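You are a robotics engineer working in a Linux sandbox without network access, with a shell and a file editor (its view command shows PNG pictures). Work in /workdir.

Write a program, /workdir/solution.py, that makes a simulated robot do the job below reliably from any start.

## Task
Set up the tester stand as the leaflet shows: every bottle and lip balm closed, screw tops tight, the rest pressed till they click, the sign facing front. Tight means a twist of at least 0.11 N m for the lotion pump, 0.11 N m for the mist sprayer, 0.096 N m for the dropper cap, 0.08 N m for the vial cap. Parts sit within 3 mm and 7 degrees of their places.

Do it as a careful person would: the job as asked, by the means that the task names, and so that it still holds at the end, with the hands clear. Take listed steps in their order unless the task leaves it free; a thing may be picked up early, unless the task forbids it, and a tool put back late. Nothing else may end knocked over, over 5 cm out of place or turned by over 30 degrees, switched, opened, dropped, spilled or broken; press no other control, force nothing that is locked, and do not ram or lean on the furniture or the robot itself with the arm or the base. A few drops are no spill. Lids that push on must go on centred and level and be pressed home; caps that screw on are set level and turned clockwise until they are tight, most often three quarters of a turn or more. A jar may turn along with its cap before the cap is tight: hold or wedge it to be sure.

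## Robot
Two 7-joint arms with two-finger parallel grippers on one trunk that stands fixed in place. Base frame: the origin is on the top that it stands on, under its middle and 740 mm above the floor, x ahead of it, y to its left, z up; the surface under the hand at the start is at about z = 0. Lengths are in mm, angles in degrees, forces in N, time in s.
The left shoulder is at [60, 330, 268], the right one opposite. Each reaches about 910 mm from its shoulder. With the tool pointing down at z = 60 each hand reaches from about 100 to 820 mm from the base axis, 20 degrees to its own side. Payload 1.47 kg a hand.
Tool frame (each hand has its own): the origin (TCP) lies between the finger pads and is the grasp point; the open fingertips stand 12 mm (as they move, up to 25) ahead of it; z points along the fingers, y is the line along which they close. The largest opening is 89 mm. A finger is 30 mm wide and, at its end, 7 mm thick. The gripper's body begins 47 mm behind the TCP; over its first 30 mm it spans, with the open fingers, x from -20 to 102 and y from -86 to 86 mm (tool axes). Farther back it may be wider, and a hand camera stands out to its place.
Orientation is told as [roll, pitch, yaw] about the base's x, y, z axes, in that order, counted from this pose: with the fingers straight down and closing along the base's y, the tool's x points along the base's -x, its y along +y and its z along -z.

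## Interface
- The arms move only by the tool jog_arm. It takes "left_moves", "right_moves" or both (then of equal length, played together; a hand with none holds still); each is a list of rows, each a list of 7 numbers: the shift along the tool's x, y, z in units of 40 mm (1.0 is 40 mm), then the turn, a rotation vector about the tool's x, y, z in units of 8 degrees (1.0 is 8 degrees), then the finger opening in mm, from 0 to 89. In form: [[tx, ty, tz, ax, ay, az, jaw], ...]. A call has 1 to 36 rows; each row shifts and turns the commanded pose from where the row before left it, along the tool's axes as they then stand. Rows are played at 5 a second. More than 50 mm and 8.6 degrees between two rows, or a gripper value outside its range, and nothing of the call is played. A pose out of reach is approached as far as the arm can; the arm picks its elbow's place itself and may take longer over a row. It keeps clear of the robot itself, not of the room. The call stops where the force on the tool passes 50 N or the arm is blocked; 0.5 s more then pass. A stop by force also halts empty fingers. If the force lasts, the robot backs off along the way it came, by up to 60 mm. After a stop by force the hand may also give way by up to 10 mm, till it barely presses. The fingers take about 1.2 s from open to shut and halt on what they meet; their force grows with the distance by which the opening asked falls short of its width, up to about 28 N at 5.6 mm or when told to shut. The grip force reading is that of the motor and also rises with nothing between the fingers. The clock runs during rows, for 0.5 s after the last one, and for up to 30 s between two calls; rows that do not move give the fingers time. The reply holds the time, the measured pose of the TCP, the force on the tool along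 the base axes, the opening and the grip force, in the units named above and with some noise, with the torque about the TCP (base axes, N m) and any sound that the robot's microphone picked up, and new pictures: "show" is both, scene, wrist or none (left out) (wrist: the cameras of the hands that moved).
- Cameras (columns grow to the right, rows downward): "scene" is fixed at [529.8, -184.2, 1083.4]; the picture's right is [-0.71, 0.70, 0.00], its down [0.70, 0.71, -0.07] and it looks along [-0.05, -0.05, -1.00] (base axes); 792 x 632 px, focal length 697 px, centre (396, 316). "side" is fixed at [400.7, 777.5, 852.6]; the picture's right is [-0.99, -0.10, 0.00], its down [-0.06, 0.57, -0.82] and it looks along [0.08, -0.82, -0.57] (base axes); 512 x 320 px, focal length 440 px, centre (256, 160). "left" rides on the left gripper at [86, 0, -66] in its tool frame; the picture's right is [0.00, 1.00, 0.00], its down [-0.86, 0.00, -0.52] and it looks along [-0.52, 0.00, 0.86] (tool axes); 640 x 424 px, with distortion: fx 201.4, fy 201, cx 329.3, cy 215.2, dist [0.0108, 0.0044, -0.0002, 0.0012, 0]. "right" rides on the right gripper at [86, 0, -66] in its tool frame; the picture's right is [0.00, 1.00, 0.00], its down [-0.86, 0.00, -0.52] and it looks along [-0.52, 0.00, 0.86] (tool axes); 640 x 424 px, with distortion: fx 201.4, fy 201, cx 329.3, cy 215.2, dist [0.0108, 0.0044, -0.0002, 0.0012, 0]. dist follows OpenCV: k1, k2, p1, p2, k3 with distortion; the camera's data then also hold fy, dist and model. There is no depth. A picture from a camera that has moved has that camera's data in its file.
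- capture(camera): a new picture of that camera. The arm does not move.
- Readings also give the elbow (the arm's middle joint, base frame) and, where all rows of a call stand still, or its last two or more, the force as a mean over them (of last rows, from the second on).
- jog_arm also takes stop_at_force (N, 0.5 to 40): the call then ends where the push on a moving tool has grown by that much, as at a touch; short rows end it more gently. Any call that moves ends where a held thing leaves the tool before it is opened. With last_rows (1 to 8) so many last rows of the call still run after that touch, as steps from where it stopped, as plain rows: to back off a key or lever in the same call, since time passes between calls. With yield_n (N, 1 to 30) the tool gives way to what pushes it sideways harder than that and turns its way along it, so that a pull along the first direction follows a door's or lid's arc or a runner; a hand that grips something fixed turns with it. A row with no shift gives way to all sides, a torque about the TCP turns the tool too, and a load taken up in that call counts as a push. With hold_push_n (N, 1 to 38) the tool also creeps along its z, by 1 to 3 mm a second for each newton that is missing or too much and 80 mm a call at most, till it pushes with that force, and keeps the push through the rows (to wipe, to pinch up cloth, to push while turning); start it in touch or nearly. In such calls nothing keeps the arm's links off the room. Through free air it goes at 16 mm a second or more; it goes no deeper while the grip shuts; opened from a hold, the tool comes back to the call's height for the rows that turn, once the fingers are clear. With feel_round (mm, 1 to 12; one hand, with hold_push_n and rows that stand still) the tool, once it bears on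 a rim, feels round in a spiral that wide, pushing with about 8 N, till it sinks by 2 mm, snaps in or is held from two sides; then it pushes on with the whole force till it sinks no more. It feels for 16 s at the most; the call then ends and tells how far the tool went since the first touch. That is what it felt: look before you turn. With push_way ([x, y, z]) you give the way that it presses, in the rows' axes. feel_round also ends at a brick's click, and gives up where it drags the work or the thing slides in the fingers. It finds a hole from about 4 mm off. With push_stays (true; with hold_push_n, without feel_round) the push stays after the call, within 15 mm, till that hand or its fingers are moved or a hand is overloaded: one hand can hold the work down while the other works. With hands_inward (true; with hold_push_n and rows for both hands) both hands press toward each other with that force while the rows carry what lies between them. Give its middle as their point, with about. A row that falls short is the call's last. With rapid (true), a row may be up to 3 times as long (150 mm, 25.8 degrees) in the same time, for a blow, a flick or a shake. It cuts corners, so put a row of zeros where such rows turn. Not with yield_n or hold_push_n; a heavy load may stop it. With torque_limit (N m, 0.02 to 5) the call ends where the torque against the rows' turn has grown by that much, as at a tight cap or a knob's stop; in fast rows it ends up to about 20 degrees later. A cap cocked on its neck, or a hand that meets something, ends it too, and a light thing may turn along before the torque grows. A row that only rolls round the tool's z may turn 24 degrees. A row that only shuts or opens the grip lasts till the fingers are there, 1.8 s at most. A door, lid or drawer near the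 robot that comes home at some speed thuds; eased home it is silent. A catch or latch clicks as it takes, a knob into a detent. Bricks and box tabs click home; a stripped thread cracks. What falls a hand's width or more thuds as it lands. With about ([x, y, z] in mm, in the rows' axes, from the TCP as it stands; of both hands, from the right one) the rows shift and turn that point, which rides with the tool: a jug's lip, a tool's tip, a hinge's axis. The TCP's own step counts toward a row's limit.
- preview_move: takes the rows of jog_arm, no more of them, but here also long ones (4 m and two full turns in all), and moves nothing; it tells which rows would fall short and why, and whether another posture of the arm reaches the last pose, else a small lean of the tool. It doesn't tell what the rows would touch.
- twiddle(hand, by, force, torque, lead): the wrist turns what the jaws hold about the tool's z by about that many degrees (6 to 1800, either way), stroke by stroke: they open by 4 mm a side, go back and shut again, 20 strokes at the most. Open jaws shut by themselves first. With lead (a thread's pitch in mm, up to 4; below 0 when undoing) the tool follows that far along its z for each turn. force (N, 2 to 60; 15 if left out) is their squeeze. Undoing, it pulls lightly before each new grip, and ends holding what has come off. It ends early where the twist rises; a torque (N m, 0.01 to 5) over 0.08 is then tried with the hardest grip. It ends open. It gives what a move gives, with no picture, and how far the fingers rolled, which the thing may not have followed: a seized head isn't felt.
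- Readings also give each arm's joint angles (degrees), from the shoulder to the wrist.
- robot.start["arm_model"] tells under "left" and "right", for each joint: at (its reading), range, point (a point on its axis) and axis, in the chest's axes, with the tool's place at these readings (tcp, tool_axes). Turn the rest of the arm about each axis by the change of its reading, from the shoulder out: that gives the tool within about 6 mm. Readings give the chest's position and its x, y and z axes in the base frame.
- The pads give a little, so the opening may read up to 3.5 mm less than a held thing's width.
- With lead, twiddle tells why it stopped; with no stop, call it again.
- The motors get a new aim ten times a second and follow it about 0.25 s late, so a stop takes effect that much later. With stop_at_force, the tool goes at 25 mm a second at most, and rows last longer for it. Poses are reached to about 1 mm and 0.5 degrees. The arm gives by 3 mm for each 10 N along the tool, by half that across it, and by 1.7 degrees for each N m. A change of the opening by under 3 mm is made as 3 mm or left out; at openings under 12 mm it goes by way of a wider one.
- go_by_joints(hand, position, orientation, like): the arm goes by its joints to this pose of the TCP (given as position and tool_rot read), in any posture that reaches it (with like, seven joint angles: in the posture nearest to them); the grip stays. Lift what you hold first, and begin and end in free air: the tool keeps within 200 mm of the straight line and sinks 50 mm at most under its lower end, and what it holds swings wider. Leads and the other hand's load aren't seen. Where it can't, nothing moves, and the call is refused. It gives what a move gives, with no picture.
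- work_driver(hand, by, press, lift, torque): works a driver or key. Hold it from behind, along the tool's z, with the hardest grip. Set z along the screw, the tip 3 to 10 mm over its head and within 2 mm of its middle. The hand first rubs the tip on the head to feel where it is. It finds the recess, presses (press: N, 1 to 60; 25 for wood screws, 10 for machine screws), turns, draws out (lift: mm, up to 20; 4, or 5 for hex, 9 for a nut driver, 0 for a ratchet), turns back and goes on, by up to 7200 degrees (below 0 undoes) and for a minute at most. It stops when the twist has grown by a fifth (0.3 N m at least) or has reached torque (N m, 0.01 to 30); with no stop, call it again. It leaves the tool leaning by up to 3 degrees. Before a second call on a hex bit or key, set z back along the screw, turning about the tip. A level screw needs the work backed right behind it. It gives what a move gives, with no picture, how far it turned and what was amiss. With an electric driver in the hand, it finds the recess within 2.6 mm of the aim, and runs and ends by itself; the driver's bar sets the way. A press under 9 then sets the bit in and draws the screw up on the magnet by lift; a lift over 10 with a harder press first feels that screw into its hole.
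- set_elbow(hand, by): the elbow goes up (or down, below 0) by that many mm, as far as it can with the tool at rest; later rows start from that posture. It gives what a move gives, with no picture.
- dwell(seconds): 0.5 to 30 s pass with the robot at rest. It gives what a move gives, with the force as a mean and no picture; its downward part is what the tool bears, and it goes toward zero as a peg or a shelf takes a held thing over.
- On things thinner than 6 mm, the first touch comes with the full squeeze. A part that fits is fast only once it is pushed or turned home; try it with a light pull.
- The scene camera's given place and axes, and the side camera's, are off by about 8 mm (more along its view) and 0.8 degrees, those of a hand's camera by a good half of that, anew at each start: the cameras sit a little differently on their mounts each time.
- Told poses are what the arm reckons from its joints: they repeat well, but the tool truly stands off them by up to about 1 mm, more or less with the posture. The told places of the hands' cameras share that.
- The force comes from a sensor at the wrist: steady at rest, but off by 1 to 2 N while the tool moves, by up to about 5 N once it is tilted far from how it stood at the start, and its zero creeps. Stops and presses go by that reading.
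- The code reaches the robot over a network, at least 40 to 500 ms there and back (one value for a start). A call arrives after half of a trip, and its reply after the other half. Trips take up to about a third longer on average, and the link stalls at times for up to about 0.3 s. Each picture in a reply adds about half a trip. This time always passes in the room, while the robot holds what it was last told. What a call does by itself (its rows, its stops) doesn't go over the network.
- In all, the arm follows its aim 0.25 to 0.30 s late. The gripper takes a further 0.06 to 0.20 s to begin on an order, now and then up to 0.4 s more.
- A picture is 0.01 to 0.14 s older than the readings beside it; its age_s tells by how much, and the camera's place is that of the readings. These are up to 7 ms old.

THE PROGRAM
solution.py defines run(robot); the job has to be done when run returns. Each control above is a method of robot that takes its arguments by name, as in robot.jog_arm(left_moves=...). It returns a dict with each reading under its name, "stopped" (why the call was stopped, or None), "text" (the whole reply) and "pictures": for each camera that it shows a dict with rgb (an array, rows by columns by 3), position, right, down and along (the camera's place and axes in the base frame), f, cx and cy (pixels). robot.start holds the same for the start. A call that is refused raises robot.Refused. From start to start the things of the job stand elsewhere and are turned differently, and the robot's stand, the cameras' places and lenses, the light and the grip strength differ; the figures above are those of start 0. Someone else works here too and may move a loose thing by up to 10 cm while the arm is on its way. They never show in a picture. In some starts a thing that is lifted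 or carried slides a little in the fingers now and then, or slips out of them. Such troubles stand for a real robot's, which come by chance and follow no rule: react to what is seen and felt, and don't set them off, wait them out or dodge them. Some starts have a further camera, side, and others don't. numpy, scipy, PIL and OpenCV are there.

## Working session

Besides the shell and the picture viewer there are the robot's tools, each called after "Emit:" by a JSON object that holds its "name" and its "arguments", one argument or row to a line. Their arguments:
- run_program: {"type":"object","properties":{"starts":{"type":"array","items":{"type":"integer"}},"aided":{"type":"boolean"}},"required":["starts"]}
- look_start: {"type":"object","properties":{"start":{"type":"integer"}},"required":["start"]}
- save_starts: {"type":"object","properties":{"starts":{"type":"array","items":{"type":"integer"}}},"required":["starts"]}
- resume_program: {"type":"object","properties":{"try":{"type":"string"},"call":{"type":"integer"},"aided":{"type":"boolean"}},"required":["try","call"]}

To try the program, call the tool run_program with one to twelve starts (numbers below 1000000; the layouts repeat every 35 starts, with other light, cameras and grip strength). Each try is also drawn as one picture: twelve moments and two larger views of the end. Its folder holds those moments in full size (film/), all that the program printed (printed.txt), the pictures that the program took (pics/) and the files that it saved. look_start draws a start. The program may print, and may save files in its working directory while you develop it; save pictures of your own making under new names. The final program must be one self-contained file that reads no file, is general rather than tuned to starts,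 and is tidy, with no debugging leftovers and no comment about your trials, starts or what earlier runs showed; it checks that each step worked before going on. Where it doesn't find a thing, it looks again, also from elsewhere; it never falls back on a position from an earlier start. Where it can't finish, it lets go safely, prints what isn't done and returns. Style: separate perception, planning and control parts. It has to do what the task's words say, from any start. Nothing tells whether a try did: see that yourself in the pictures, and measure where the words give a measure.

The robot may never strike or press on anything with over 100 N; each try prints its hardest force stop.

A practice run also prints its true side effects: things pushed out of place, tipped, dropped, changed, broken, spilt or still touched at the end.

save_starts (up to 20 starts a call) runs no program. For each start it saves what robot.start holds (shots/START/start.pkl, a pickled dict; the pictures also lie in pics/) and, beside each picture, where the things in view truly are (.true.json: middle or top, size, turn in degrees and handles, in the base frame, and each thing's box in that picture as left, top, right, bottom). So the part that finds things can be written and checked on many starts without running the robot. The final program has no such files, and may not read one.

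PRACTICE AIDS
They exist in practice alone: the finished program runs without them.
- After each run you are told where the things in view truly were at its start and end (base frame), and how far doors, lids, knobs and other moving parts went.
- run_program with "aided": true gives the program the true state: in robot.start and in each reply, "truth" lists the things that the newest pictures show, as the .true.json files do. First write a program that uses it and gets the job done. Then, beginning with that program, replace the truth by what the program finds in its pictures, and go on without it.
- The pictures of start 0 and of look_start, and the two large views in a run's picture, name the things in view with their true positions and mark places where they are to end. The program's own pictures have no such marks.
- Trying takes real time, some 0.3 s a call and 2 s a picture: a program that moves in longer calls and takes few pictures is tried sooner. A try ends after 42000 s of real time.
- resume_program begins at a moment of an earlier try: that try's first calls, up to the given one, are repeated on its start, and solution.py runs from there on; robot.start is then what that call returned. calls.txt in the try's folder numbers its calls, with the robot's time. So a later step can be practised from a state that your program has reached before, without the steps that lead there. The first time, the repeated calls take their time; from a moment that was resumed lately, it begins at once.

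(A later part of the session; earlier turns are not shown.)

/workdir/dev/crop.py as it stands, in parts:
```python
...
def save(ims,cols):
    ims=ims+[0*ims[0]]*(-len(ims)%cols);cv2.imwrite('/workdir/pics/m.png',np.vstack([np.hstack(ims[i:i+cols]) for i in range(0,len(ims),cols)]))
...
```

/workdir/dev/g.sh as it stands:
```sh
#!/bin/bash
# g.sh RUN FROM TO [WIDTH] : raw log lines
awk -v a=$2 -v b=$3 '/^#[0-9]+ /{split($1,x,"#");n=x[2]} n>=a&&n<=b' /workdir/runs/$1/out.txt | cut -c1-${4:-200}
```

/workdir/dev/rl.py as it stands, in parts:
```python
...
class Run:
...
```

```bash
cd /workdir/dev; cat src/g_scout.py; cat rl.py crop.py
```

```text
from f_control import *
# ======================================================================================================================
# CONTROL: looking for things
# ======================================================================================================================


class Scout:
    """Moves the hands' cameras about to keep the world up to date."""

    ROUNDS = ({"left": ((210, -50), (330, -60), (350, 110)),
               "right": ((-320, -20), (-170, -20), (-20, -40), (120, 0), (240, 60))},
              {"left": ((420, 10), (290, 150), (270, -130)),
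               "right": ((-390, 90), (-250, -130), (-230, 110), (-60, -140), (90, -140), (170, 130))})
    OVER_PARTS, OVER_LEAFLET, LOOKING_JAW = 120.0, 280.0, 56.0

    def __init__(self, rig):
        self.rig, self.looks = rig, dict.fromkeys(KINDS, 0)

    @property
    def world(self):
        return self.rig.world

    def look_at(self, hand, points, sights, distance, room, screens=Screens()):
        """Views of the points from about these directions; those that cannot be had are left out."""
        views = []
        hand.rise()
        hand.set_jaw(max(hand.jaw, self.LOOKING_JAW))
        for sight in sights:
            joints = plan_view(hand.arm, room, hand.joints, hand.opening, points, sight, distance, screens)
            try:
                if joints is not None:
                    self.rig.travel(hand, joints, room)
                    views.append(self.rig.view(hand.side))
            except Trouble as trouble:
                print(f"A view is left out: {trouble}.")
        return views

    def look_down(self, hand, spots):
        """Views from well above spots on the bench."""
        room = self.rig.room(hand, blanket=self.OVER_LEAFLET if self.world.leaflet is None else self.OVER_PARTS)
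        return [view for spot in spots for view in self.look_at(hand, spot[None], [-UP], 250.0, room)]

    def look_round(self, spots):
        """Views of the whole bench."""
        views = []
        for hand in self.rig.hands:
            if hand is self.rig.right or self.world.parts:
                self.rig.park(self.rig.other(hand))
            views += self.look_down(hand, carry(self.world.stand, [(x, y, MAT_TOP) for x, y in spots[hand.side]]))
        return views

    def first_glance(self):
        """Finds the stand roughly in the first pictures, or else in new ones from higher up."""
        rig = self.rig
        views = [rig.as_view(camera, picture) for camera, picture in rig.robot.start["pictures"].items()]
        for _ in range(3):
            stand = spot_stand(views)
            if stand is not None:
                return World(stand, find_leaflet(views, stand))
            for hand in rig.hands:
                hand.glide(shifted(hand.pose, UP * 50))
            views = [rig.view(camera) for camera in ("scene", "left", "right")]
        raise Trouble("the stand is not to be seen")

    def survey(self):
        """Finds the stand, the leaflet and the parts, and calibrates the hands' cameras on the stand's edges."""
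        rig, views = self.rig, []
        world, lenses = self.first_glance(), [hand.lens for hand in rig.hands]
        rig.world = world
        for spots in self.ROUNDS:
            views += self.look_round(spots)
            world.stand, share = fit_stand_afresh(views, world.stand, world_screens(world), lenses)
            print("CALIBRATE", f"{share:.2f}", world.stand[:3, 3], *[lens.round(2).tolist() for lens in lenses])  # DEBUG
            leaflet = find_leaflet(views, world.stand)
            world.leaflet = world.leaflet if leaflet is None else leaflet
            self.find(views, [name for name in KINDS if name not in world.parts])
            print("SURVEY", world.missing, {n: carry(np.linalg.inv(world.stand), world.middle(n)).round().tolist() + [round(azimuth(p[:3, 2])) * int(is_lying(p)), round(angle_between(p[:3, 2], UP))] for n, p in world.parts.items()})  # DEBUG
            if share > 0.5 and leaflet is not None and not world.missing:
                break
        if share < 0.4 or world.leaflet is None:
            raise Trouble("the stand and the leaflet cannot be measured")
        room = rig.room(rig.right, blanket=self.OVER_PARTS if world.missing else Room.NOTHING)
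        for across, heading, elevation in ((60, 150, -50), (60, 60, -70), (-60, 10, -50), (-40, -90, -60)):
            point = carry(world.stand, [(across, 0, HIGH_TOP)])
            views += self.look_at(rig.right, point, [world.stand[:3, :3] @ direction(heading, elevation)], 150.0, room)
        world.stand, share = fit_stand(views, world.stand, world_screens(world), (3, 3, 0.3, 0.5), (3, 2, 1.5, 1.5), lenses)
        print("CALIBRATE", f"{share:.2f}", world.stand[:3, 3], *[lens.round(2).tolist() for lens in lenses])  # DEBUG

    def find(self, views, wanted, centre=None, radius=np.inf):
        """Updates the world from the views, searching them afresh for the wanted parts."""
        world = self.world
        if not views:
            return
        if "sign" in wanted:
            pose = sign_pose(views, world)
            world.missing = world.missing - {"sign"} if pose is not None else world.missing | {"sign"}
            world.parts.update({} if pose is None else {"sign": pose})
        take_stock(views, world, [name for name in wanted if name != "sign"], centre, radius)

    def look_closely(self, hand, name):
        """Views of a loose part from two sides, of a lying one towards its ends; of a short one from a third side.

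        Each time that a part is looked at anew, the sides are turned on a little.
        """
        world, kind = self.world, KINDS[name]
        pose, middle = world.parts[name], world.middle(name)
        across = pose[:3, 2] if is_lying(pose) else np.cross(UP, middle - hand.arm.shoulder)
        first = azimuth(pose[:3, 1] if kind.length else across) + (0, 25, -25)[self.looks[name] % 3]
        sides = (0, 90, 180) if kind.short else (0, 180)
        self.looks[name] += 1
        distance = 150.0 if kind.short or is_lying(pose) else 200.0
        return self.look_at(hand, carry(pose, kind.skin(12)), direction(first + np.array(sides), -55.0), distance,
                            self.rig.room(hand), world_screens(world, name))

    def look_at_seated(self, hand, name):
        """Views of a part in the stand from two sides."""
        world = self.world
        sights = direction(azimuth(world.stand[:3, 1]) + np.array([-30, 50]), -50.0)
        return self.look_at(hand, carry(world.parts[name], KINDS[name].skin(12)), sights, 160.0, self.rig.room(hand),
                            world_screens(world, name))

    def search(self, names):
        """Looks for missing parts: first around where they were, then all over the bench."""
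        world, hand = self.world, self.rig.right
        for name in names:
            if name in world.missing and name in world.parts:
                centre = world.middle(name) * [1, 1, 0]
                self.rig.park(self.rig.left)
                self.find(self.look_down(hand, centre + ring(70, MAT_TOP, 3)), [name], centre, 160)
        for spots in self.ROUNDS:
            if world.missing & set(names):
                self.find(self.look_round(spots), list(world.missing))

    def locate(self, hand, name):
        """Makes sure where a loose part is and how it lies."""
        for _ in range(3):
            self.search([name])
            if name in self.world.missing:
                break
            self.rig.park(self.rig.other(hand))
            before = self.world.middle(name)
            self.find(self.look_closely(hand, name), [name], before, 60)
            print("LOCATE", name, self.world.missing, carry(np.linalg.inv(self.world.stand), self.world.middle(name)), self.world.middle(name) - before, f"h{azimuth(self.world.parts[name][:3, 2]):.0f} t{angle_between(self.world.parts[name][:3, 2], UP):.0f}")  # DEBUG
            if name not in self.world.missing and np.linalg.norm(self.world.middle(name) - before) < 30:
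                return
        raise Trouble(f"the {name} is not to be found")
"""Development only: views of a full run, with the log."""
from harness import *
from i_job import *
from mont import mont
from ds import draw,arms
def toolof(r,h='right'): return make_pose(Rotation.from_euler("xyz",r[h+'_tool_rot'],degrees=True).as_matrix()@tool_axes(180.,0.),r[h+'_position'])
class Run:
    def __init__(s,run,keep=None):
        import glob
        s.dir=sorted(glob.glob(f'/workdir/runs/{run}*'))[0];s.lens={c:np.zeros(10) for c in('left','right','scene','side')};s.P={}
        fh=open(s.dir+'/pics.pkl','rb');files=sorted(glob.glob(s.dir+'/pics/*.png'),key=lambda x:int(x.split('/')[-1].split('_')[0]));by={};s.states={}
        for x in files: by.setdefault(x.split('_')[-1][:-4],[]).append(x)
        while True:
            try: e=pickle.load(fh)
            except EOFError: break
            if e[0]=='pic' and by.get(e[2]):
                _,n,c,p,r=e;p.update(n=n,name=c,reading=r,file=by[c].pop(0))
                if n: s.P[n]=p
            if e[0]=='state': s.states[e[1]]=e[2]
        s.log=open(s.dir+'/out.txt').read().split('\n');s.ns=sorted(s.P)
    def view(s,n):
        p=dict(s.P[n]);p['rgb']=cv2.imread(p['file'])[:,:,::-1].copy();r=p['reading'];sc=Screens();name=p['name']
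        for h,a in arms.items():
            sc+=arm_screens(a,np.array(r[h+'_joint angles']),h!=name)
            if h==name: sc+=hand_screens(toolof(r,h),r[h+'_grip_width'])
        v=View(p,s.lens[name],sc,toolof(r,name) if name in arms else None,r[name+'_grip_width'] if name in arms else 0);v.n=n;v.name=name;v.reading=r
        if name in arms: v.tool=toolof(r,name);v.width=r[name+'_grip_width']
        return v
    def before(s,word,count=1):
        """[(log line, picture numbers just before it)]"""
        out=[];pics=[]
        for l in s.log:
            m=re.match(r'#(\d+) pic',l)
            if m: pics.append(int(m.group(1)))
            elif l.startswith(word): out.append((l,pics[-count:]))
        return out
    def state(s,n):
        st=s.states[max(k for k in s.states if k<=n)];w=World(**pickle.loads(pickle.dumps(st['world'])))
        for h in arms: s.lens[h][:]=st['hands'][h]['lens']
        return w,st['hands']
def seen_outline(v,k,pose,sp=1.5):
    p,_=part_outline(k,pose,v.eye,sp);return carry(pose,p)
def show(ims,cols,scale=1): mont(ims,cols,'/workdir/pics/m.png',scale)
from rl import *
def crop(R,n,name,pose=None,half=40,S=4,dots=True):
    w,h=R.state(n);v=R.view(n);k=KINDS[name];im=v_rgb=cv2.imread(R.P[n]['file'])
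    if pose is None: pose=w.parts[name] if name in w.parts else v.tool@h[v.name]['hold']
    q=v.project(seen_outline(v,k,pose,2));c=v.project(carry(pose,UP*k.middle)[None])[0].astype(int);x0,y0=np.clip(c-half,0,[640-2*half,424-2*half])
    im=cv2.resize(im[y0:y0+2*half,x0:x0+2*half],None,fx=S,fy=S,interpolation=cv2.INTER_CUBIC)
    if dots:
        for p in q: cv2.circle(im,tuple(((p-[x0,y0]+.5)*S-.5).round().astype(int)),0,(0,255,0),-1)
    cv2.putText(im,str(n),(3,14),0,0.5,(0,0,255),1);return im
def save(ims,cols):
    ims=ims+[0*ims[0]]*(-len(ims)%cols);cv2.imwrite('/workdir/pics/m.png',np.vstack([np.hstack(ims[i:i+cols]) for i in range(0,len(ims),cols)]))
if __name__=='__main__':
    import sys
    R=Run(sys.argv[1]);a,b=int(sys.argv[3]),int(sys.argv[4]);half=int(sys.argv[5]) if len(sys.argv)>5 else 40
    save([crop(R,n,sys.argv[2],half=half,S=150/half*0.9) for n in R.ns if a<=n<=b],6)
```

```bash
cd /workdir/dev; ./g.sh 034_start29 540 570 230; ./g.sh 034_start29 1278 1299 260
```

```text
#540 957s R go_by_j dq1 q[-53,6,36,111,-27,55,-129]  p[553.2,-566.1,256.0] r[-8,-21,-54] F[0.8,0.3,-0.5] M[-0.070,0.120,-0.060] w24.4 g28 
#541 958s R go_by_j dq2 q[-55,8,34,109,-22,60,-130]  p[531.0,-575.9,241.2] r[-8,-14,-60] F[0.3,0.3,-0.6] M[-0.050,0.070,-0.030] w24.4 g28 
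#542 960s R go_by_j dq0 q[-51,36,23,90,27,92,-131]  p[529.3,-453.5,161.7] r[-5,54,-86] F[-0.1,-0.2,-0.6] M[0.070,0.010,0.000] w24.4 g28 
#543 961s R go_by_j dq1 q[-48,52,17,79,55,110,-132]  p[570.4,-430.1,196.7] r[133,90,43] F[-0.8,0.4,-0.9] M[0.130,0.010,-0.110] w24.4 g28 
#544 pic right
HOLD 0.89 n76 d0.56 [-1.8 -0.1 -0.2] 3.8
#545 963s R jog1  p[568.8,-413.7,211.7] r[4,86,-86] F[-1.2,-0.1,-1.0] M[0.120,-0.010,-0.150] w24.4 g28 
#546 pic right
#547 964s R jog2  p[570.1,-412.1,182.5] r[3,86,-87] F[-1.0,0.5,-0.7] M[0.070,-0.010,-0.120] w24.4 g28 
#548 pic right
HOLD 0.67 n156 d0.42 [ 0.  -0.1  0. ] 0.0
WAYUP -0.10103035
Trouble: the wide cover is held upside down.
#549 966s R jog1  p[570.3,-412.2,196.2] r[2,86,-88] F[-1.1,0.2,-0.6] M[0.060,-0.020,-0.160] w24.4 g28 
#550 970s R go_by_j dq1 q[-39,47,18,51,18,78,-45]  p[710.0,-577.8,254.4] r[-20,23,-170] F[0.5,0.2,-0.4] M[0.000,0.060,0.030] w24.4 g28 
#551 971s R go_by_j dq2 q[-38,47,16,50,17,78,-42]  p[714.6,-584.1,262.7] r[-19,23,-172] F[0.6,0.3,-0.3] M[-0.030,0.080,0.030] w24.4 g28 
#552 974s R go_by_j dq1 q[-13,56,18,56,-13,72,47]  p[739.6,-360.1,91.9] r[-0,-4,135] F[0.6,-0.2,0.0] M[0.030,0.080,0.010] w24.4 g28 
#553 pic right
HOLD 0.63 n75 d0.43 [0.2 0.  0. ] 0.0
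#554 977s R jog9 {'stop_at_force': 4.0} p[740.2,-361.4,50.5] r[0,-4,135] F[0.7,0.0,-0.2] M[0.000,0.100,0.010] w24.4 g28 
#555 980s R jog22 {'stop_at_force': 3.0} p[739.6,-360.2,42.6] r[-0,-4,135] F[0.7,-0.1,0.6] M[0.010,0.100,0.010] w24.4 g28 STOP15 touch
#556 982s R jog1  p[739.6,-360.1,42.5] r[-0,-4,135] F[0.6,-0.2,0.0] M[0.030,0.090,0.010] w42.4 g0 
#557 983s R jog2  p[738.6,-359.4,92.4] r[-0,-4,135] F[0.8,-0.4,-0.4] M[0.070,0.140,0.000] w42.4 g0 
STEP wide cover
#558 984s R jog1  p[739.1,-359.3,92.7] r[-0,-4,135] F[0.7,-0.2,-0.3] M[0.020,0.100,0.000] w55.6 g0 
#559 986s R go_by_j dq0 q[-13,57,21,56,-17,74,20]  p[731.8,-354.0,83.7] r[0,-5,165] F[0.3,0.0,0.1] M[-0.010,0.040,0.010] w55.6 g0 
#560 pic right
#561 989s R go_by_j dq0 q[-9,52,14,64,-17,67,-68]  p[733.5,-357.1,83.6] r[0,-5,-105] F[0.6,-0.2,-0.3] M[0.020,0.090,-0.010] w55.6 g0 
#562 pic right
#563 992s R go_by_j dq1 q[-17,48,22,74,-22,56,-156]  p[737.8,-355.4,83.8] r[0,-5,-15] F[0.7,0.0,-0.3] M[0.000,0.100,0.000] w55.6 g0 
#564 pic right
LOCATE wide cover {'vial cap', 'wide cover'} [-169.7 -138.2   20.6] [0. 0. 0.] h135 t90
#565 995s R jog3  p[737.7,-355.3,159.4] r[0,-5,-15] F[0.5,0.1,-0.4] M[-0.010,0.080,0.000] w55.6 g0 
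#566 997s R go_by_j dq1 q[-20,50,14,57,20,65,-80]  p[784.5,-389.2,187.4] r[-0,31,-120] F[0.5,0.2,-0.6] M[0.000,0.040,0.020] w55.6 g0 
#567 pic right
#568 999s R go_by_j dq0 q[-15,39,16,76,10,67,-96]  p[699.5,-301.5,162.4] r[0,19,-90] F[0.5,-0.3,-0.3] M[0.040,0.060,0.020] w55.6 g0 
#569 pic right
#570 1001s R go_by_j dq0 q[-26,44,18,67,7,74,-104]  p[699.3,-422.5,161.8] r[0,19,-90] F[0.2,-0.6,-0.5] M[0.100,0.050,0.010] w55.6 g0 
#1278 pic right
HOLD 0.70 n66 d0.44 [-0.6 -0.1 -0. ] 0.1
#1279 2072s R jog1  p[430.8,-272.7,175.0] r[-2,84,118] F[-0.2,0.7,-1.7] M[-0.220,-0.120,-0.030] w21.2 g28 
#1280 pic right
#1281 2074s R jog2  p[430.1,-273.4,143.8] r[-4,86,116] F[0.0,1.1,-1.8] M[-0.220,-0.120,-0.060] w21.2 g28 
#1282 pic right
HOLD 0.68 n138 d0.43 [-0.3 -0.3 -0. ] 0.1
WAYUP -0.09867668
SEATED roller insert 0.72 n267 d0.43 [ 0.1  0.  -0. ] [99.5 18.2 90.2]
#1283 2075s R jog1  p[422.4,-256.6,139.9] r[-4,85,115] F[0.1,1.1,-1.9] M[-0.260,-0.130,-0.080] w21.2 g28 
#1284 2077s R jog6 {'stop_at_force': 3.0} p[422.4,-257.1,132.1] r[-4,86,117] F[-0.2,1.0,-0.9] M[-0.220,-0.110,-0.040] w21.2 g28 STOP6 touch
INSERT vial cap gap 17.8 foot 110.5 [ 0.1 -0.2]
#1285 pic right
HOLD 0.85 n74 d0.62 [-6.7  0.2  0.9] 11.9
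#1286 2095s R jog3 {'hold_push_n': 7.0, 'feel_round': 3.5, 'push_way': [-0.9969173337331277, 0.004789813207410743, 0.07831275369867452]} p[423.6,-255.8,131.7] r[-6,85,115] F[-0.4,0.9,5.6] M[-0.350,-0.180,-0.100] w21.2 g28 the right tool went since the first to
#1287 2096s R jog1  p[423.5,-256.2,131.7] r[-6,85,115] F[0.0,1.1,-1.6] M[-0.220,-0.120,-0.060] w38.8 g0 
#1288 2098s R jog2  p[423.3,-255.8,163.0] r[-5,85,115] F[0.0,0.6,-1.6] M[-0.210,-0.110,-0.050] w38.8 g0 
#1289 pic right
SEATED vial cap 0.57 n135 d0.46 [-0.1 -0.6  0. ] [99.2 18.8 92.7]
#1290 2099s R jog1  p[423.1,-255.6,162.8] r[-5,85,115] F[-0.1,0.9,-1.7] M[-0.230,-0.120,-0.050] w30.0 g0 
#1291 2102s R go_by_j dq2 q[76,14,-26,126,-73,89,138]  p[497.2,-180.2,253.5] r[1,84,129] F[0.1,1.2,-1.7] M[-0.210,-0.140,-0.100] w30.0 g0 
#1292 2105s R go_by_j dq3 q[48,-6,-25,136,-30,66,23]  p[426.0,-278.4,161.1] r[26,-8,-166] F[0.2,0.0,-0.8] M[-0.040,0.040,-0.010] w30.0 g0 
#1293 2108s R go_by_j dq2 q[36,-16,-27,140,-9,54,-34]  p[433.3,-276.6,178.2] r[0,0,-130] F[0.4,-0.3,-0.3] M[0.050,0.070,0.010] w30.0 g0 
#1294 2109s R jog1  p[432.9,-275.8,157.1] r[-0,-0,-130] F[0.5,-0.5,-0.4] M[0.080,0.090,0.020] w30.0 g0 
#1295 pic right
SEATED vial cap 0.41 n155 d0.50 [-0.2 -0.7  0. ] [98.8 19.4 92.7]
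#1296 2111s R jog5 {'stop_at_force': 4.0} p[433.2,-276.9,140.2] r[-0,-0,-130] F[0.5,-0.3,-0.2] M[0.050,0.080,0.020] w30.0 g0 
#1297 2112s R jog3 {'stop_at_force': 4.0} p[432.7,-275.9,128.5] r[0,0,-130] F[0.4,-0.2,-0.5] M[0.040,0.070,0.020] w30.0 g0 
#1298 2114s R jog1  p[432.9,-276.0,128.7] r[0,0,-130] F[0.6,-0.3,-0.1] M[0.040,0.070,0.020] w14.8 g27 
Trouble: the fingers do not find the vial cap.
#1299 2115s R jog1  p[432.8,-276.0,128.7] r[0,0,-130] F[0.4,-0.4,-0.3] M[0.060,0.070,0.010] w23.2 g0 
```

```bash
cd /workdir/dev; python - <<'E'
from crop import *
R=Run('034_start29')
ns=[n for n in R.ns if 519<=n<=565]
print(ns)
ims=[]
for n in ns[:12]:
    im=cv2.imread(R.P[n]['file']); cv2.putText(im,str(n),(3,24),0,0.8,(0,0,255),2); ims.append(im)
save(ims,3)
E
```

```text
[519, 525, 527, 532, 544, 546, 548, 553, 560, 562, 564]
```

View /workdir/pics/m.png

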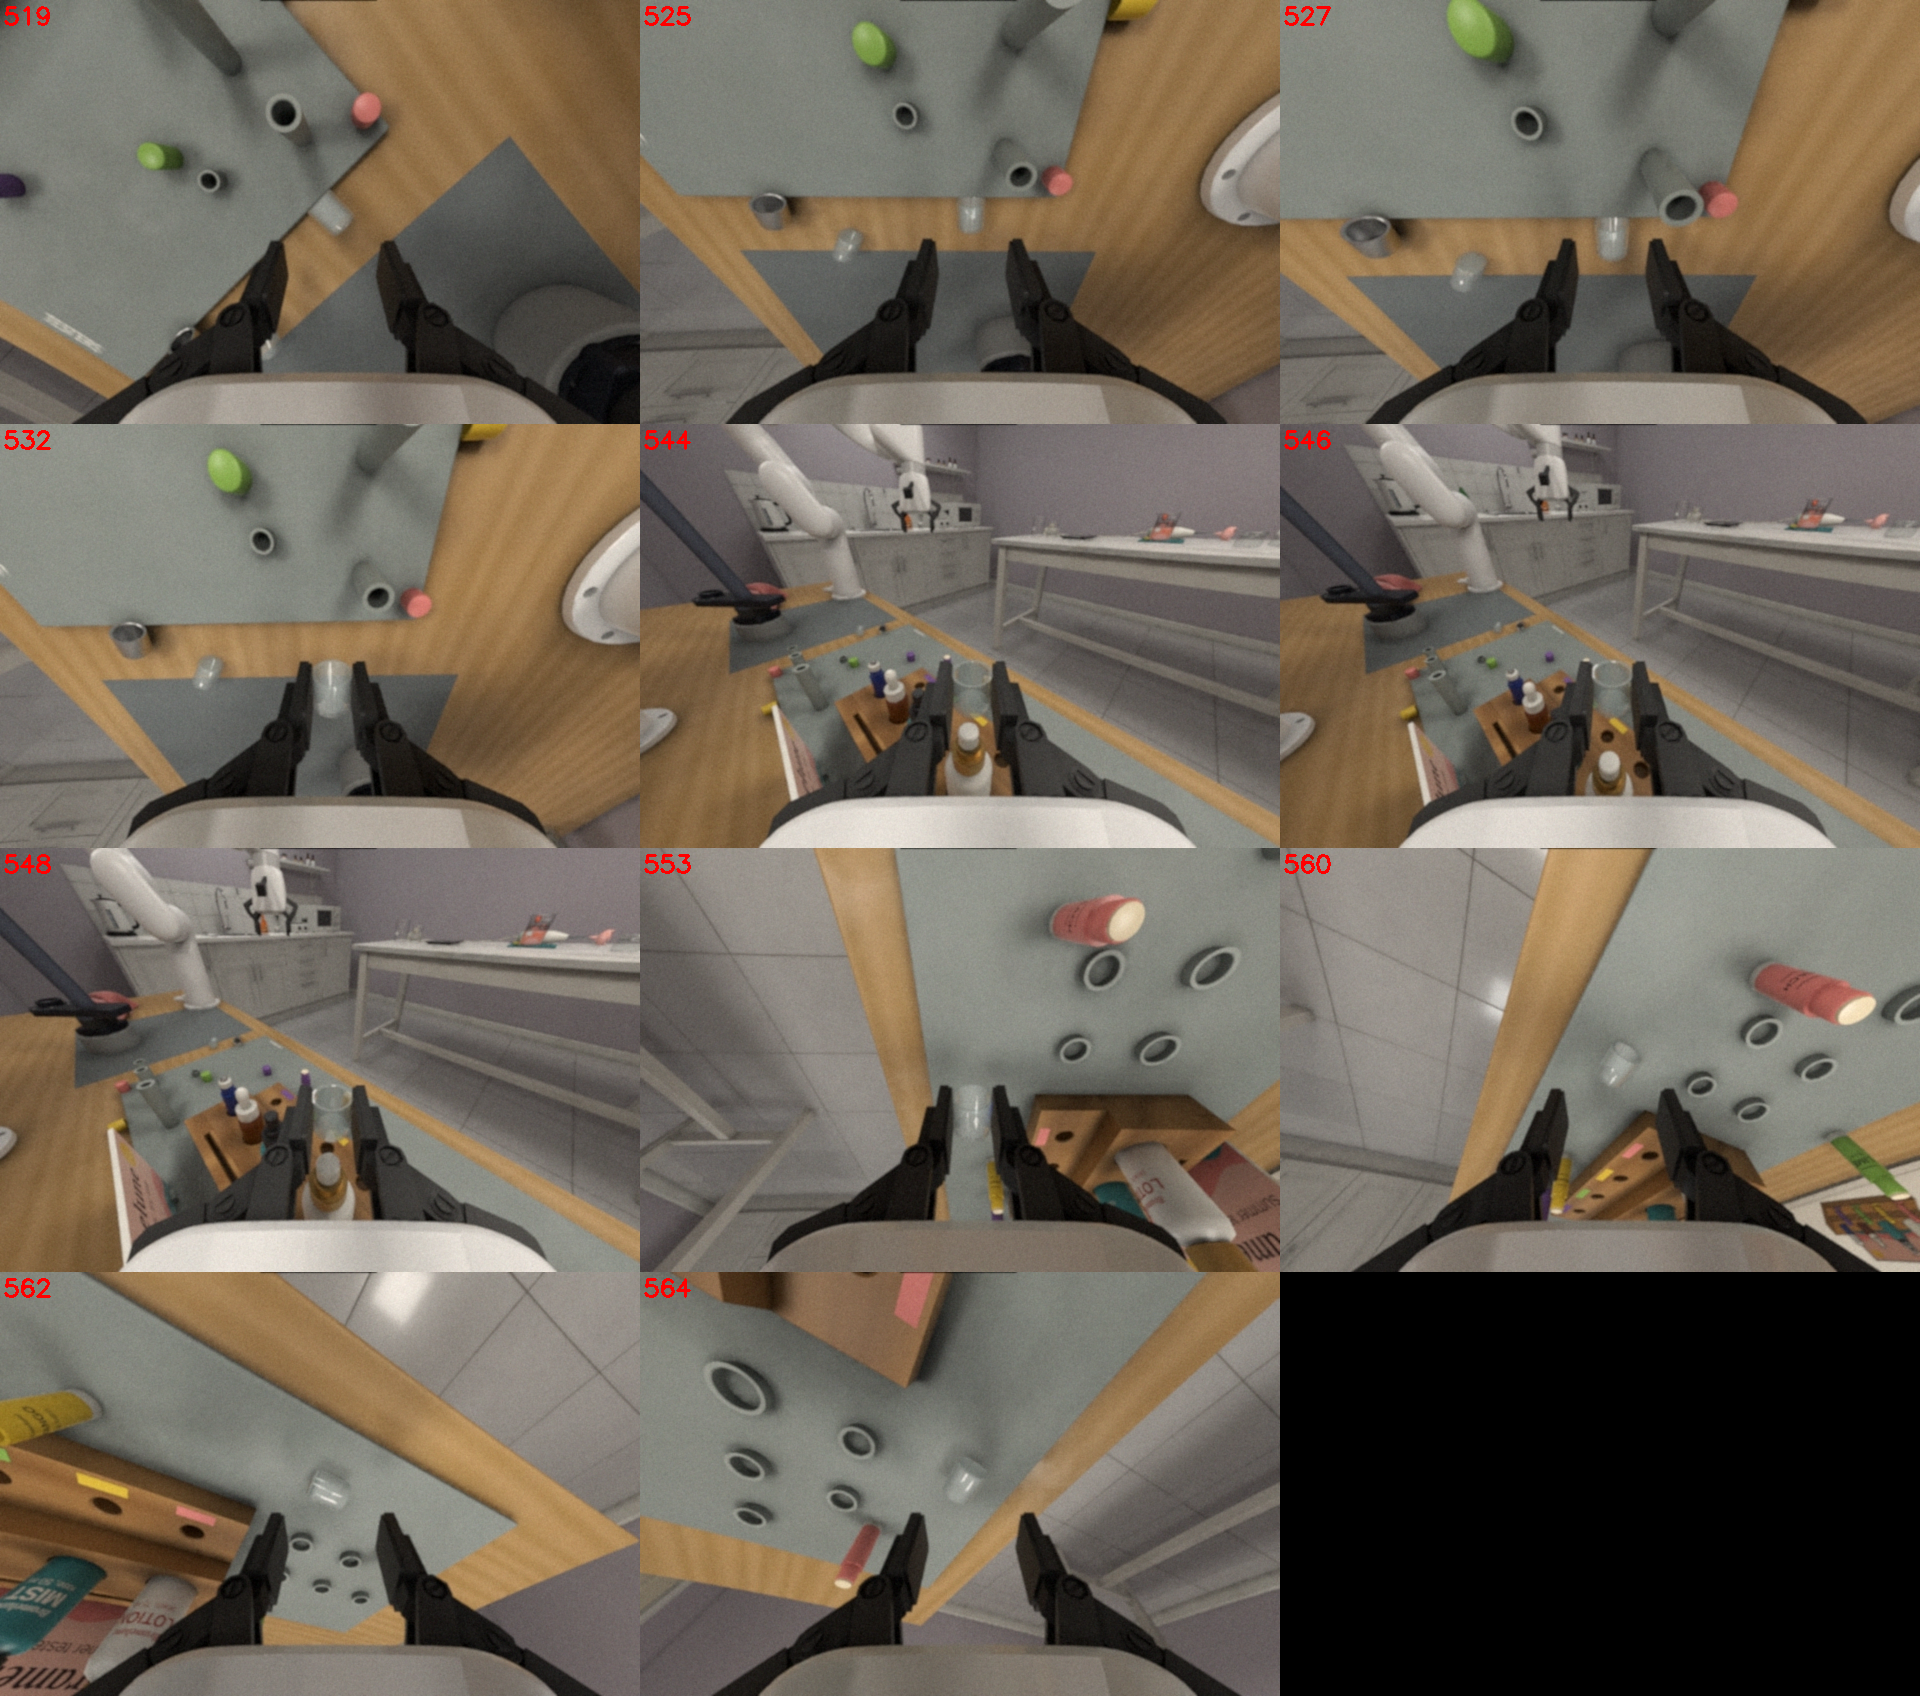

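```bash
cd /workdir/dev; cat src/d4_judge.py src/d2_parts.py
```

```text
from d3_search import *
# ======================================================================================================================
# PERCEPTION: keeping track of the parts
# ======================================================================================================================

# How far a pose may be off, along and about the part's own axes; the x of a lying part is upright.
STANDING_SPREAD = np.array([3, 3, 0.4, 0.4, 0.4, 0.1])
LYING_SPREAD = np.array([0.4, 3, 3, 6, 0.8, 0.1])
PROPPED_SPREAD = np.array([2, 3, 3, 6, 6, 0.1])
SIGN_SPREAD = np.array([3, 3, 0.4, 1.5, 0.3, 2])
SEATED_SPREAD = np.array([1.5, 1.5, 0.4, 0.7, 0.7, 0.1])
TAKEN_STANDING_SPREAD = np.array([0.7, 1.0, 0.6, 1.2, 0.5, 0.3])
TAKEN_LYING_SPREAD = np.array([1.0, 1.0, 0.7, 1.2, 1.5, 0.3])
CARRIED_SPREAD = np.array([0.3, 0.6, 1.0, 0.6, 0.4, 0.3])
SLIPPED_SPREAD = np.array([0.5, 0.7, 0.7, 0.7, 1.2, 0.3])
HOLLOW = 0.3                                     # the hollowness that tells an open end from a closed one


def is_lying(pose):
    return abs(pose[2, 2]) < 0.95


def spread_of(kind, pose):
    return SIGN_SPREAD if kind.length else LYING_SPREAD if is_lying(pose) else STANDING_SPREAD


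def flipped(kind, pose):
    """The pose of a part that fills the same space the other way round."""
    return along(carry(pose, UP * kind.height), -pose[:3, 2])


def hollowness(views, kind, pose, screens):
    """How much darker a cap's foot looks inside its mouth than around it; None if no view shows that end."""
    pose = fit_part(views, kind, pose, screens, SLIPPED_SPREAD, reaches=(2.0, 1.3)).pose
    bore, found = kind.mouth[1], []
    rim, inside = (carry(pose, ring(radius, 0, 24)) for radius in ((bore + kind.width / 2) / 2 - 0.1, bore - 1.8))
    for view in views:
        seen = view.sees(rim, screens) & view.sees(inside, screens)
        if angle_between(view.eye - pose[:3, 3], -pose[:3, 2]) < 70 and seen.sum() > 10:
            tones = view.tones().mean(2)
            on_rim, within, side, core = (sample(tones, view.project(points)) for points in (
                rim[seen], inside[seen], carry(pose, kind.skin(3)), carry(pose, ring(bore / 2, 0, 12))))
            found.append(max(np.median(on_rim - within), np.percentile(side, 70) - np.median(core) - 0.4))
    return np.mean(found) if found else None


def lustre(view, kind, pose, level, screens):
    """How bright one end of a clear cover looks, less what its rim is brighter than its inside; NaN if it is hidden."""
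    green, radius = view.tones()[..., 1], kind.width / 2
    disc = carry(pose, np.vstack([ring(share * radius, level, 16) for share in (0.3, 0.55, 0.72)]))
    rings = carry(pose, np.array([ring(radius - inward, level, 32) for inward in (0.2, 0.7, 1.2, 3.0)]))
    disc, rings = disc[view.sees(disc, screens)], rings[:, view.sees(rings[1], screens) & view.sees(rings[3], screens)]
    if len(disc) < 13 or rings.shape[1] < 11:
        return np.nan
    tones = sample(green, view.project(rings))
    return np.median(sample(green, view.project(disc))) - np.median(tones[:3].max(0) - tones[3])


def closedness(views, kind, pose, screens, on_end):
    """How much more a clear cover's top looks closed than its foot.

    The closed end catches the light when the cover is on end; when it lies, that end is the duller one.
    """
    gains = []
    for view in views:
        seen = fit_part([view], kind, pose, screens, SLIPPED_SPREAD, reaches=(2.0, 1.3)).pose
        gains.append(lustre(view, kind, seen, kind.height, screens) - lustre(view, kind, seen, 0.0, screens))
    gains = [gain for gain in gains if np.isfinite(gain)]
    return np.mean(gains or [0.0]) * (1 if on_end else -1)


def wrong_way_round(views, kind, pose, screens, on_end):
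    """Whether the views show that a cap or a cover has its mouth at the end that is taken for its top."""
    if kind.clear:
        return closedness(views, kind, pose, screens, on_end) < -0.03
    if not kind.is_cap:
        return False
    foot, top = (hollowness(views, kind, each, screens) for each in (pose, flipped(kind, pose)))
    return (HOLLOW if top is None else top) > (HOLLOW if foot is None else foot)


def on_flank(world, kind, middle, heading, flank):
    """The pose of a part that lies on one of its flanks, with its middle over a point."""
    axis = direction(heading, 90 - flank[0])
    return along(np.r_[middle[:2], world.ground(middle) + flank[1]] - axis * kind.middle, axis)


def fit_resting(views, world, kind, pose, screens):
    """Fits a loose part. One that lies does so on a flank, unless the edges say clearly that it is propped up."""
    if not is_lying(pose):
        return fit_around(views, kind, pose, screens, STANDING_SPREAD, 6)
    middle, axis = carry(pose, UP * kind.middle), pose[:3, 2]
    slides = [(0, 0, z, 0, 0, 0) for z in ((0, -2, 2) if kind.short else (0, -3, 3, -6, 6))]
    fits = [best_fit(views, kind, on_flank(world, kind, middle, azimuth(axis), flank), screens, LYING_SPREAD, slides)
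            for flank in kind.flanks if kind.short or abs(flank[0] - angle_between(axis, UP)) < 25]
    pitches = [(0, 0, 0, 0, angle, 0) for angle in ((0, -20, 20) if kind.short else (0,))]
    propped = best_fit(views, kind, pose, screens, PROPPED_SPREAD, pitches)
    return max([*fits, replace(propped, share=propped.share - 0.12)], key=lambda fit: fit.share)


def likely_rests(views, world, kind, middle, screens):
    """Of all the ways in which a short part can stand or lie near a point, the few that explain the views best."""
    poses = [on_flank(world, kind, middle, heading, flank) for flank in kind.flanks for heading in range(0, 360, 12)]
    poses += [upright(np.r_[middle[:2], world.ground(middle)])] * kind.stands
    shifts, scores = sheet(-5, 5, -5, 5, 0, 1.25), []
    shifts[:, 2] = world.ground(middle + shifts) - world.ground(middle)
    views = [view for view in views if view.sees(middle[None], screens)[0]]
    for pose in poses:
        outlines = [(view, *part_outline(kind, pose, view.eye, 2.5)) for view in views]
        scores.append(sum((edge_support(view, carry(pose, points) + shifts[:, None], tangents @ pose[:3, :3].T)
                           for view, points, tangents in outlines), np.zeros(len(shifts))))
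    chosen = []
    for i in np.argsort(-np.max(scores, axis=1)):
        if all(angle_between(poses[i][:3, 2], other[:3, 2]) > 25 for other in chosen):
            chosen.append(shifted(poses[i], shifts[scores[i].argmax()]))
    return chosen[:3]


def reconsidered(views, world, kind, fit, screens, margin):
    """The fit of a short part; or that of another way in which it can rest, if that is better by a margin."""
    middle = carry(fit.pose, UP * kind.middle)
    rests = likely_rests(views, world, kind, middle, screens) if kind.short and fit.share < 0.88 - margin else []
    rival = max((fit_resting(views, world, kind, pose, screens) for pose in rests), key=lambda f: f.share, default=fit)
    return rival if rival.share > fit.share + margin else fit


def same_way_round(kind, pose, known):
    """Of the two poses in which a cap or a cover has the same outline, the one that is more like the known pose."""
    return flipped(kind, pose) if (kind.clear or kind.is_cap) and known[:3, 2] @ pose[:3, 2] < -0.5 else pose


def exact_pose(views, world, sighting):
    """A sighted part's pose from its edges, with the question settled which end is which."""
    kind, screens = sighting.kind, world_screens(world, sighting.kind.name)
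    fit = reconsidered(views, world, kind, fit_resting(views, world, kind, sighting.pose, screens), screens, 0.03)
    pose = same_way_round(kind, fit.pose, world.parts.get(kind.name, fit.pose))
    return flipped(kind, pose) if wrong_way_round(views, kind, pose, screens, not is_lying(pose)) else pose


def tell_covers_apart(views, world):
    """Swaps the two clear covers if the edges say that each has the other's size."""
    screens = world_screens(world, *COVERS)
    shares = {(name, place): fit_resting(views, world, KINDS[name], world.parts[place], screens).share
              for name in COVERS for place in COVERS}
    if shares[COVERS] + shares[COVERS[::-1]] > sum(shares[name, name] for name in COVERS):
        world.swap(*COVERS)


def take_stock(views, world, wanted=(), centre=None, radius=np.inf):
    """Brings the poses of the loose parts up to date, and searches afresh for the wanted ones and the missing ones."""
    loose = [name for name in KINDS if name not in world.seated and name != "sign"]
    search = Search(views, world, world.others(*loose), centre, radius)
    found, unsure = {}, [name for name in loose if name in world.parts and name not in wanted]
    for _ in range(2):
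        for name in unsure:
            sighting = search.climb(KINDS[name], world.middle(name), world.parts[name][:3, 2])
            if sighting.plausible:
                found[name] = sighting
                search.explain(sighting.kind, sighting.pose)
        unsure = [name for name in unsure if name not in found]
    for name in unsure:
        there = search.sighting(KINDS[name], world.middle(name), world.parts[name][:3, 2])
        if there.in_view > 2 and there.score < -0.2 * there.area:
            world.missing.add(name)
    moved_away = {name: sighting for name, sighting in found.items() if sighting.score > 1.5 * sighting.area
                  and np.linalg.norm(sighting.middle - world.middle(name)) > 5}
    fresh = search.find([name for name in loose if name in (*wanted, *world.missing) and name not in found])
    fresh = {name: s for name, s in fresh.items() if name in wanted or s.in_view > 1 and s.score > 1.5 * s.area}
    world.missing = (world.missing | set(wanted)) - {*found, *fresh}
    world.parts.update({name: sighting.pose for name, sighting in fresh.items() if name not in world.parts})
    for name, sighting in {**moved_away, **fresh}.items():
        world.parts[name] = exact_pose(views, world, sighting)
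    if set(COVERS) <= set(fresh):
        tell_covers_apart(views, world)


def sign_pose(views, world):
    """The sign's pose from its edges, about where it was thought to be or where its colours show; or None."""
    guesses = [pose for pose in (world.parts.get("sign"), find_sign(views, world.stand)) if pose is not None]
    fits = [best_fit(views, KINDS["sign"], pose, world_screens(world, "sign"), SIGN_SPREAD,
                     [(0, y, 0, 0, 0, 0) for y in (0, -2.5, 2.5)]) for pose in guesses]
    return max([fit for fit in fits if fit.share > 0.4], key=lambda fit: fit.share, default=Fit(None, 0, 0, 0, 0)).pose


def is_askew(hold):
    """Whether a part is held otherwise than across its axis."""
    return abs(hold[1, 2]) > 0.18


def between_jaws(kind, local):
    """How a part, given in the tool frame, lies once the jaws have centred it."""
    if is_askew(local):
        return shifted(local, carry(local, UP * kind.height / 2) * [0, -1, 0])
    middle, axis = carry(local, UP * kind.middle) * [1, 0, 1], unit(local[:3, 2] * [1, 0, 1])
    across = np.array([0, np.sign(local[1, 1]) if kind.length else 1.0, 0])
    return make_pose(np.c_[np.cross(across, axis), across, axis], middle - axis * kind.middle)


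def likely_slips(view, kind, hold, ways):
    """Poses to which a held part may have slid, along one of the ways, and swung; those that explain the view first."""
    points, tangents = part_outline(kind, hold, view.eye, 2.0)
    slides = (np.array(ways)[:, None] * steps(0, 12, 0.8)[:, None]).reshape(-1, 3)
    poses, scores = [], []
    for swing in steps(-12, 12, 2.0):
        poses.append(shifted(nudged(kind, hold, np.array([0, 0, 0, 0, swing, 0])), slides))
        support = edge_support(view, carry(poses[-1], points), tangents @ poses[-1][0, :3, :3].T)
        scores.append(support - 0.004 * np.linalg.norm(slides, axis=1) - 0.004 * abs(swing))
    chosen = []
    for pose in np.vstack(poses)[np.argsort(-np.concatenate(scores))[:100]]:
        if all(parting(kind, pose, other) > 2 for other in chosen):
            chosen.append(pose)
    return chosen[:5]


def parting(kind, a, b):
    """How far apart two poses put a part's ends."""
    ends = np.array([np.zeros(3), UP * kind.height])
    return np.linalg.norm(carry(a, ends) - carry(b, ends), axis=1).max()


def fit_hold(views, kind, hold, spread, ways):
    """Fits a held part's pose to views in the tool frame. If it is clearly not as thought, it has slid along a way."""
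    fit = fit_part(views, kind, hold, Screens(), spread)
    if fit.near > 0.85:
        return fit

    def merit(each):
        return each.near * min(each.count / max(fit.count, 1), 1) - 0.005 * parting(kind, each.pose, fit.pose)

    rival = max((fit_part(views, kind, pose, Screens(), SLIPPED_SPREAD)
                 for pose in likely_slips(views[-1], kind, hold, ways)), key=merit)
    global LAST; LAST = fit, rival, merit(rival)  # DEBUG
    return rival if merit(rival) > fit.near + 0.16 else fit


def sign_lean(world):
    """How far the top of the seated sign is off the middle of its slot, towards the front or the back."""
    return abs(carry(np.linalg.inv(world.home("sign")) @ world.parts["sign"], UP * KINDS["sign"].height)[1])


def fit_seated(views, world, name):
    """Fits the pose of a part in the stand, together with what it sits on. The sign may lean in its slot."""
    kind, names = KINDS[name], [name]
    while KINDS[names[-1]].on:
        names.append(KINDS[names[-1]].on)
    screens = world_screens(world, *names)
    if kind.length:
        poses = [world.home(name) @ make_pose(turn(0, lean), np.zeros(3)) for lean in steps(-7, 7, 1.0)]
        return max((fit_part(views, kind, pose, screens, SEATED_SPREAD, (2.0, 1.3)) for pose in poses),
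                   key=lambda fit: fit.share)
    raised = 0.0 if name in world.closed else kind.travel
    fit = fit_around(views, stack(name, raised), world.parts[name], screens, SEATED_SPREAD, 4)
    return replace(fit, pose=make_pose(world.stand[:3, :3], fit.pose[:3, 3]))
from d_vision import *
# ======================================================================================================================
# PERCEPTION: the exact pose of a part, from its edges
# ======================================================================================================================

STOUTNESS_SPREAD = 0.25


def part_screens(kind, pose, shrink=0.0):
    if kind.length:
        return Screens([(pose, (-kind.length / 2 + shrink, -kind.width / 2 + shrink, shrink),
                         (kind.length / 2 - shrink, kind.width / 2 - shrink, kind.height - shrink))])
    return Screens(rods=[(*carry(pose, [UP * (z0 + shrink), UP * (z1 - shrink)]), min(r0, r1) - shrink)
                         for (z0, r0), (z1, r1) in zip(kind.profile, kind.profile[1:]) if z1 - z0 > 1.5])


def part_outline(kind, pose, eye, spacing):
    """Points and tangents, in the part's frame, on the edges that it shows to a camera at eye."""
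    eye = carry(np.linalg.inv(pose), eye)
    if kind.length:
        half, face = kind.length / 2, np.sign(eye[1]) * kind.width / 2
        sides = [line_outline((x, face, 14), (x, face, kind.height), 3 * spacing) for x in (-half, half)]
        ends = [line_outline((x, -1, kind.height), (x, 1, kind.height), spacing / 3) for x in (-half, half)]
        return joined([*sides, *ends, rectangle_outline(-half, half, -face, face, kind.height, 3 * spacing)])
    edges = [circle_outline(UP * z, radius, int(2 * np.pi * radius / spacing) + 4) for z, radius in kind.rims]
    for (z0, r0), (z1, r1) in zip(kind.profile, kind.profile[1:]):
        cosine = (r0 + (r1 - r0) * (eye[2] - z0) / (z1 - z0)) / np.hypot(*eye[:2]) if z1 - z0 > 2 else 1
        if abs(cosine) < 0.98:
            spokes = direction(azimuth(eye) + np.degrees(np.arccos(cosine)) * np.array([-1, 1]))
            edges += [line_outline(spoke * r0 + UP * z0, spoke * r1 + UP * z1, spacing) for spoke in spokes]
    points, tangents = joined(edges)
    shown = ~part_screens(kind, np.eye(4), 0.3).hide(eye, points)
    return points[shown], tangents[shown]


def nudged(kind, pose, change):
    """A part's pose after a shift and a turn (a rotation vector in degrees) about its middle, along its own axes."""
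    middle = UP * kind.middle
    axes = cv2.Rodrigues(np.radians(change[3:]))[0]
    return pose @ make_pose(axes, middle + change[:3] - axes @ middle)


@dataclass
class Fit:
    pose: np.ndarray
    share: float                                 # of the edges in view that lie where the pose puts them
    near: float                                  # the share that lies at least close to there
    count: int                                   # of edge points in view
    doubt: float                                 # standard error of the part's middle, mm


def fit_part(views, kind, pose, screens, spread, reaches=(3.0, 2.0, 1.3)):
    """Fits a part's pose to the edges in the pictures. Spread tells how far it may be off, along its own axes.

    Blur and glare make a part look a little stouter or slimmer; that is fitted too, lest it be taken for distance.
    """
    x, spread = np.zeros(7), np.r_[spread, 0.0 if kind.length else STOUTNESS_SPREAD] + 1e-3

    def residuals(change):
        stouter = [(view, points + change[6] * unit(points * [1, 1, 0]), *edges) for view, points, *edges in matches]
        return misfit(stouter, nudged(kind, pose, change[:6]))

    for reach in reaches:
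        now, matches, looked = nudged(kind, pose, x[:6]), [], 0
        for view in views:
            pixel = np.linalg.norm(view.eye - carry(now, UP * kind.middle)) / view.focal[0]
            points, tangents = part_outline(kind, now, view.eye, 2 * pixel)
            seen = view.distinct(carry(now, points), screens)
            matches.append(match_edges(view, now, points[seen], tangents[seen], reach, FAINTEST_EDGE))
            looked += len(seen)
        x, information = settle(residuals, x, 0.4 * reach, lambda change: 2 * change / spread, rounds=2)
    doubt = 2 * np.sqrt(np.linalg.eigvalsh(np.linalg.inv(information)[:3, :3])[-1])
    share, near = (np.sum(np.abs(residuals(x)) < pixels) / max(looked, 1) for pixels in (0.7, 1.2))
    return Fit(nudged(kind, pose, x[:6]), share, near, looked, doubt)


def best_fit(views, kind, pose, screens, spread, changes):
    """Fits a part from several changes of a pose, and returns the fit that most edges agree with."""
    fits = [fit_part(views, kind, nudged(kind, pose, np.array(change, float)), screens, spread) for change in changes]
    return max(fits, key=lambda fit: fit.share)


def fit_around(views, kind, pose, screens, spread, span):
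    """Fits a part. Where that leaves many edges unexplained, it tries all level shifts of up to span mm."""
    fit, shifts = fit_part(views, kind, pose, screens, spread), sheet(-span, span, -span, span, 0, 0.6)
    if fit.share > 0.7:
        return fit
    support = np.zeros(len(shifts))
    for view in views:
        points, tangents = part_outline(kind, pose, view.eye, 2.0)
        seen = view.distinct(carry(pose, points), screens)
        if len(seen):
            outlines = carry(pose, points[seen]) + shifts[:, None]
            support += len(seen) * edge_support(view, outlines, tangents[seen] @ pose[:3, :3].T)
    rival = fit_part(views, kind, shifted(pose, shifts[support.argmax()]), screens, spread, (2.0, 1.3))
    return rival if rival.share > fit.share + 0.08 else fit


def world_screens(world, *without):
    """Everything on the bench but the named parts."""
    return sum((part_screens(KINDS[name], pose) for name, pose in world.others(*without)), bench_screens(world))
```

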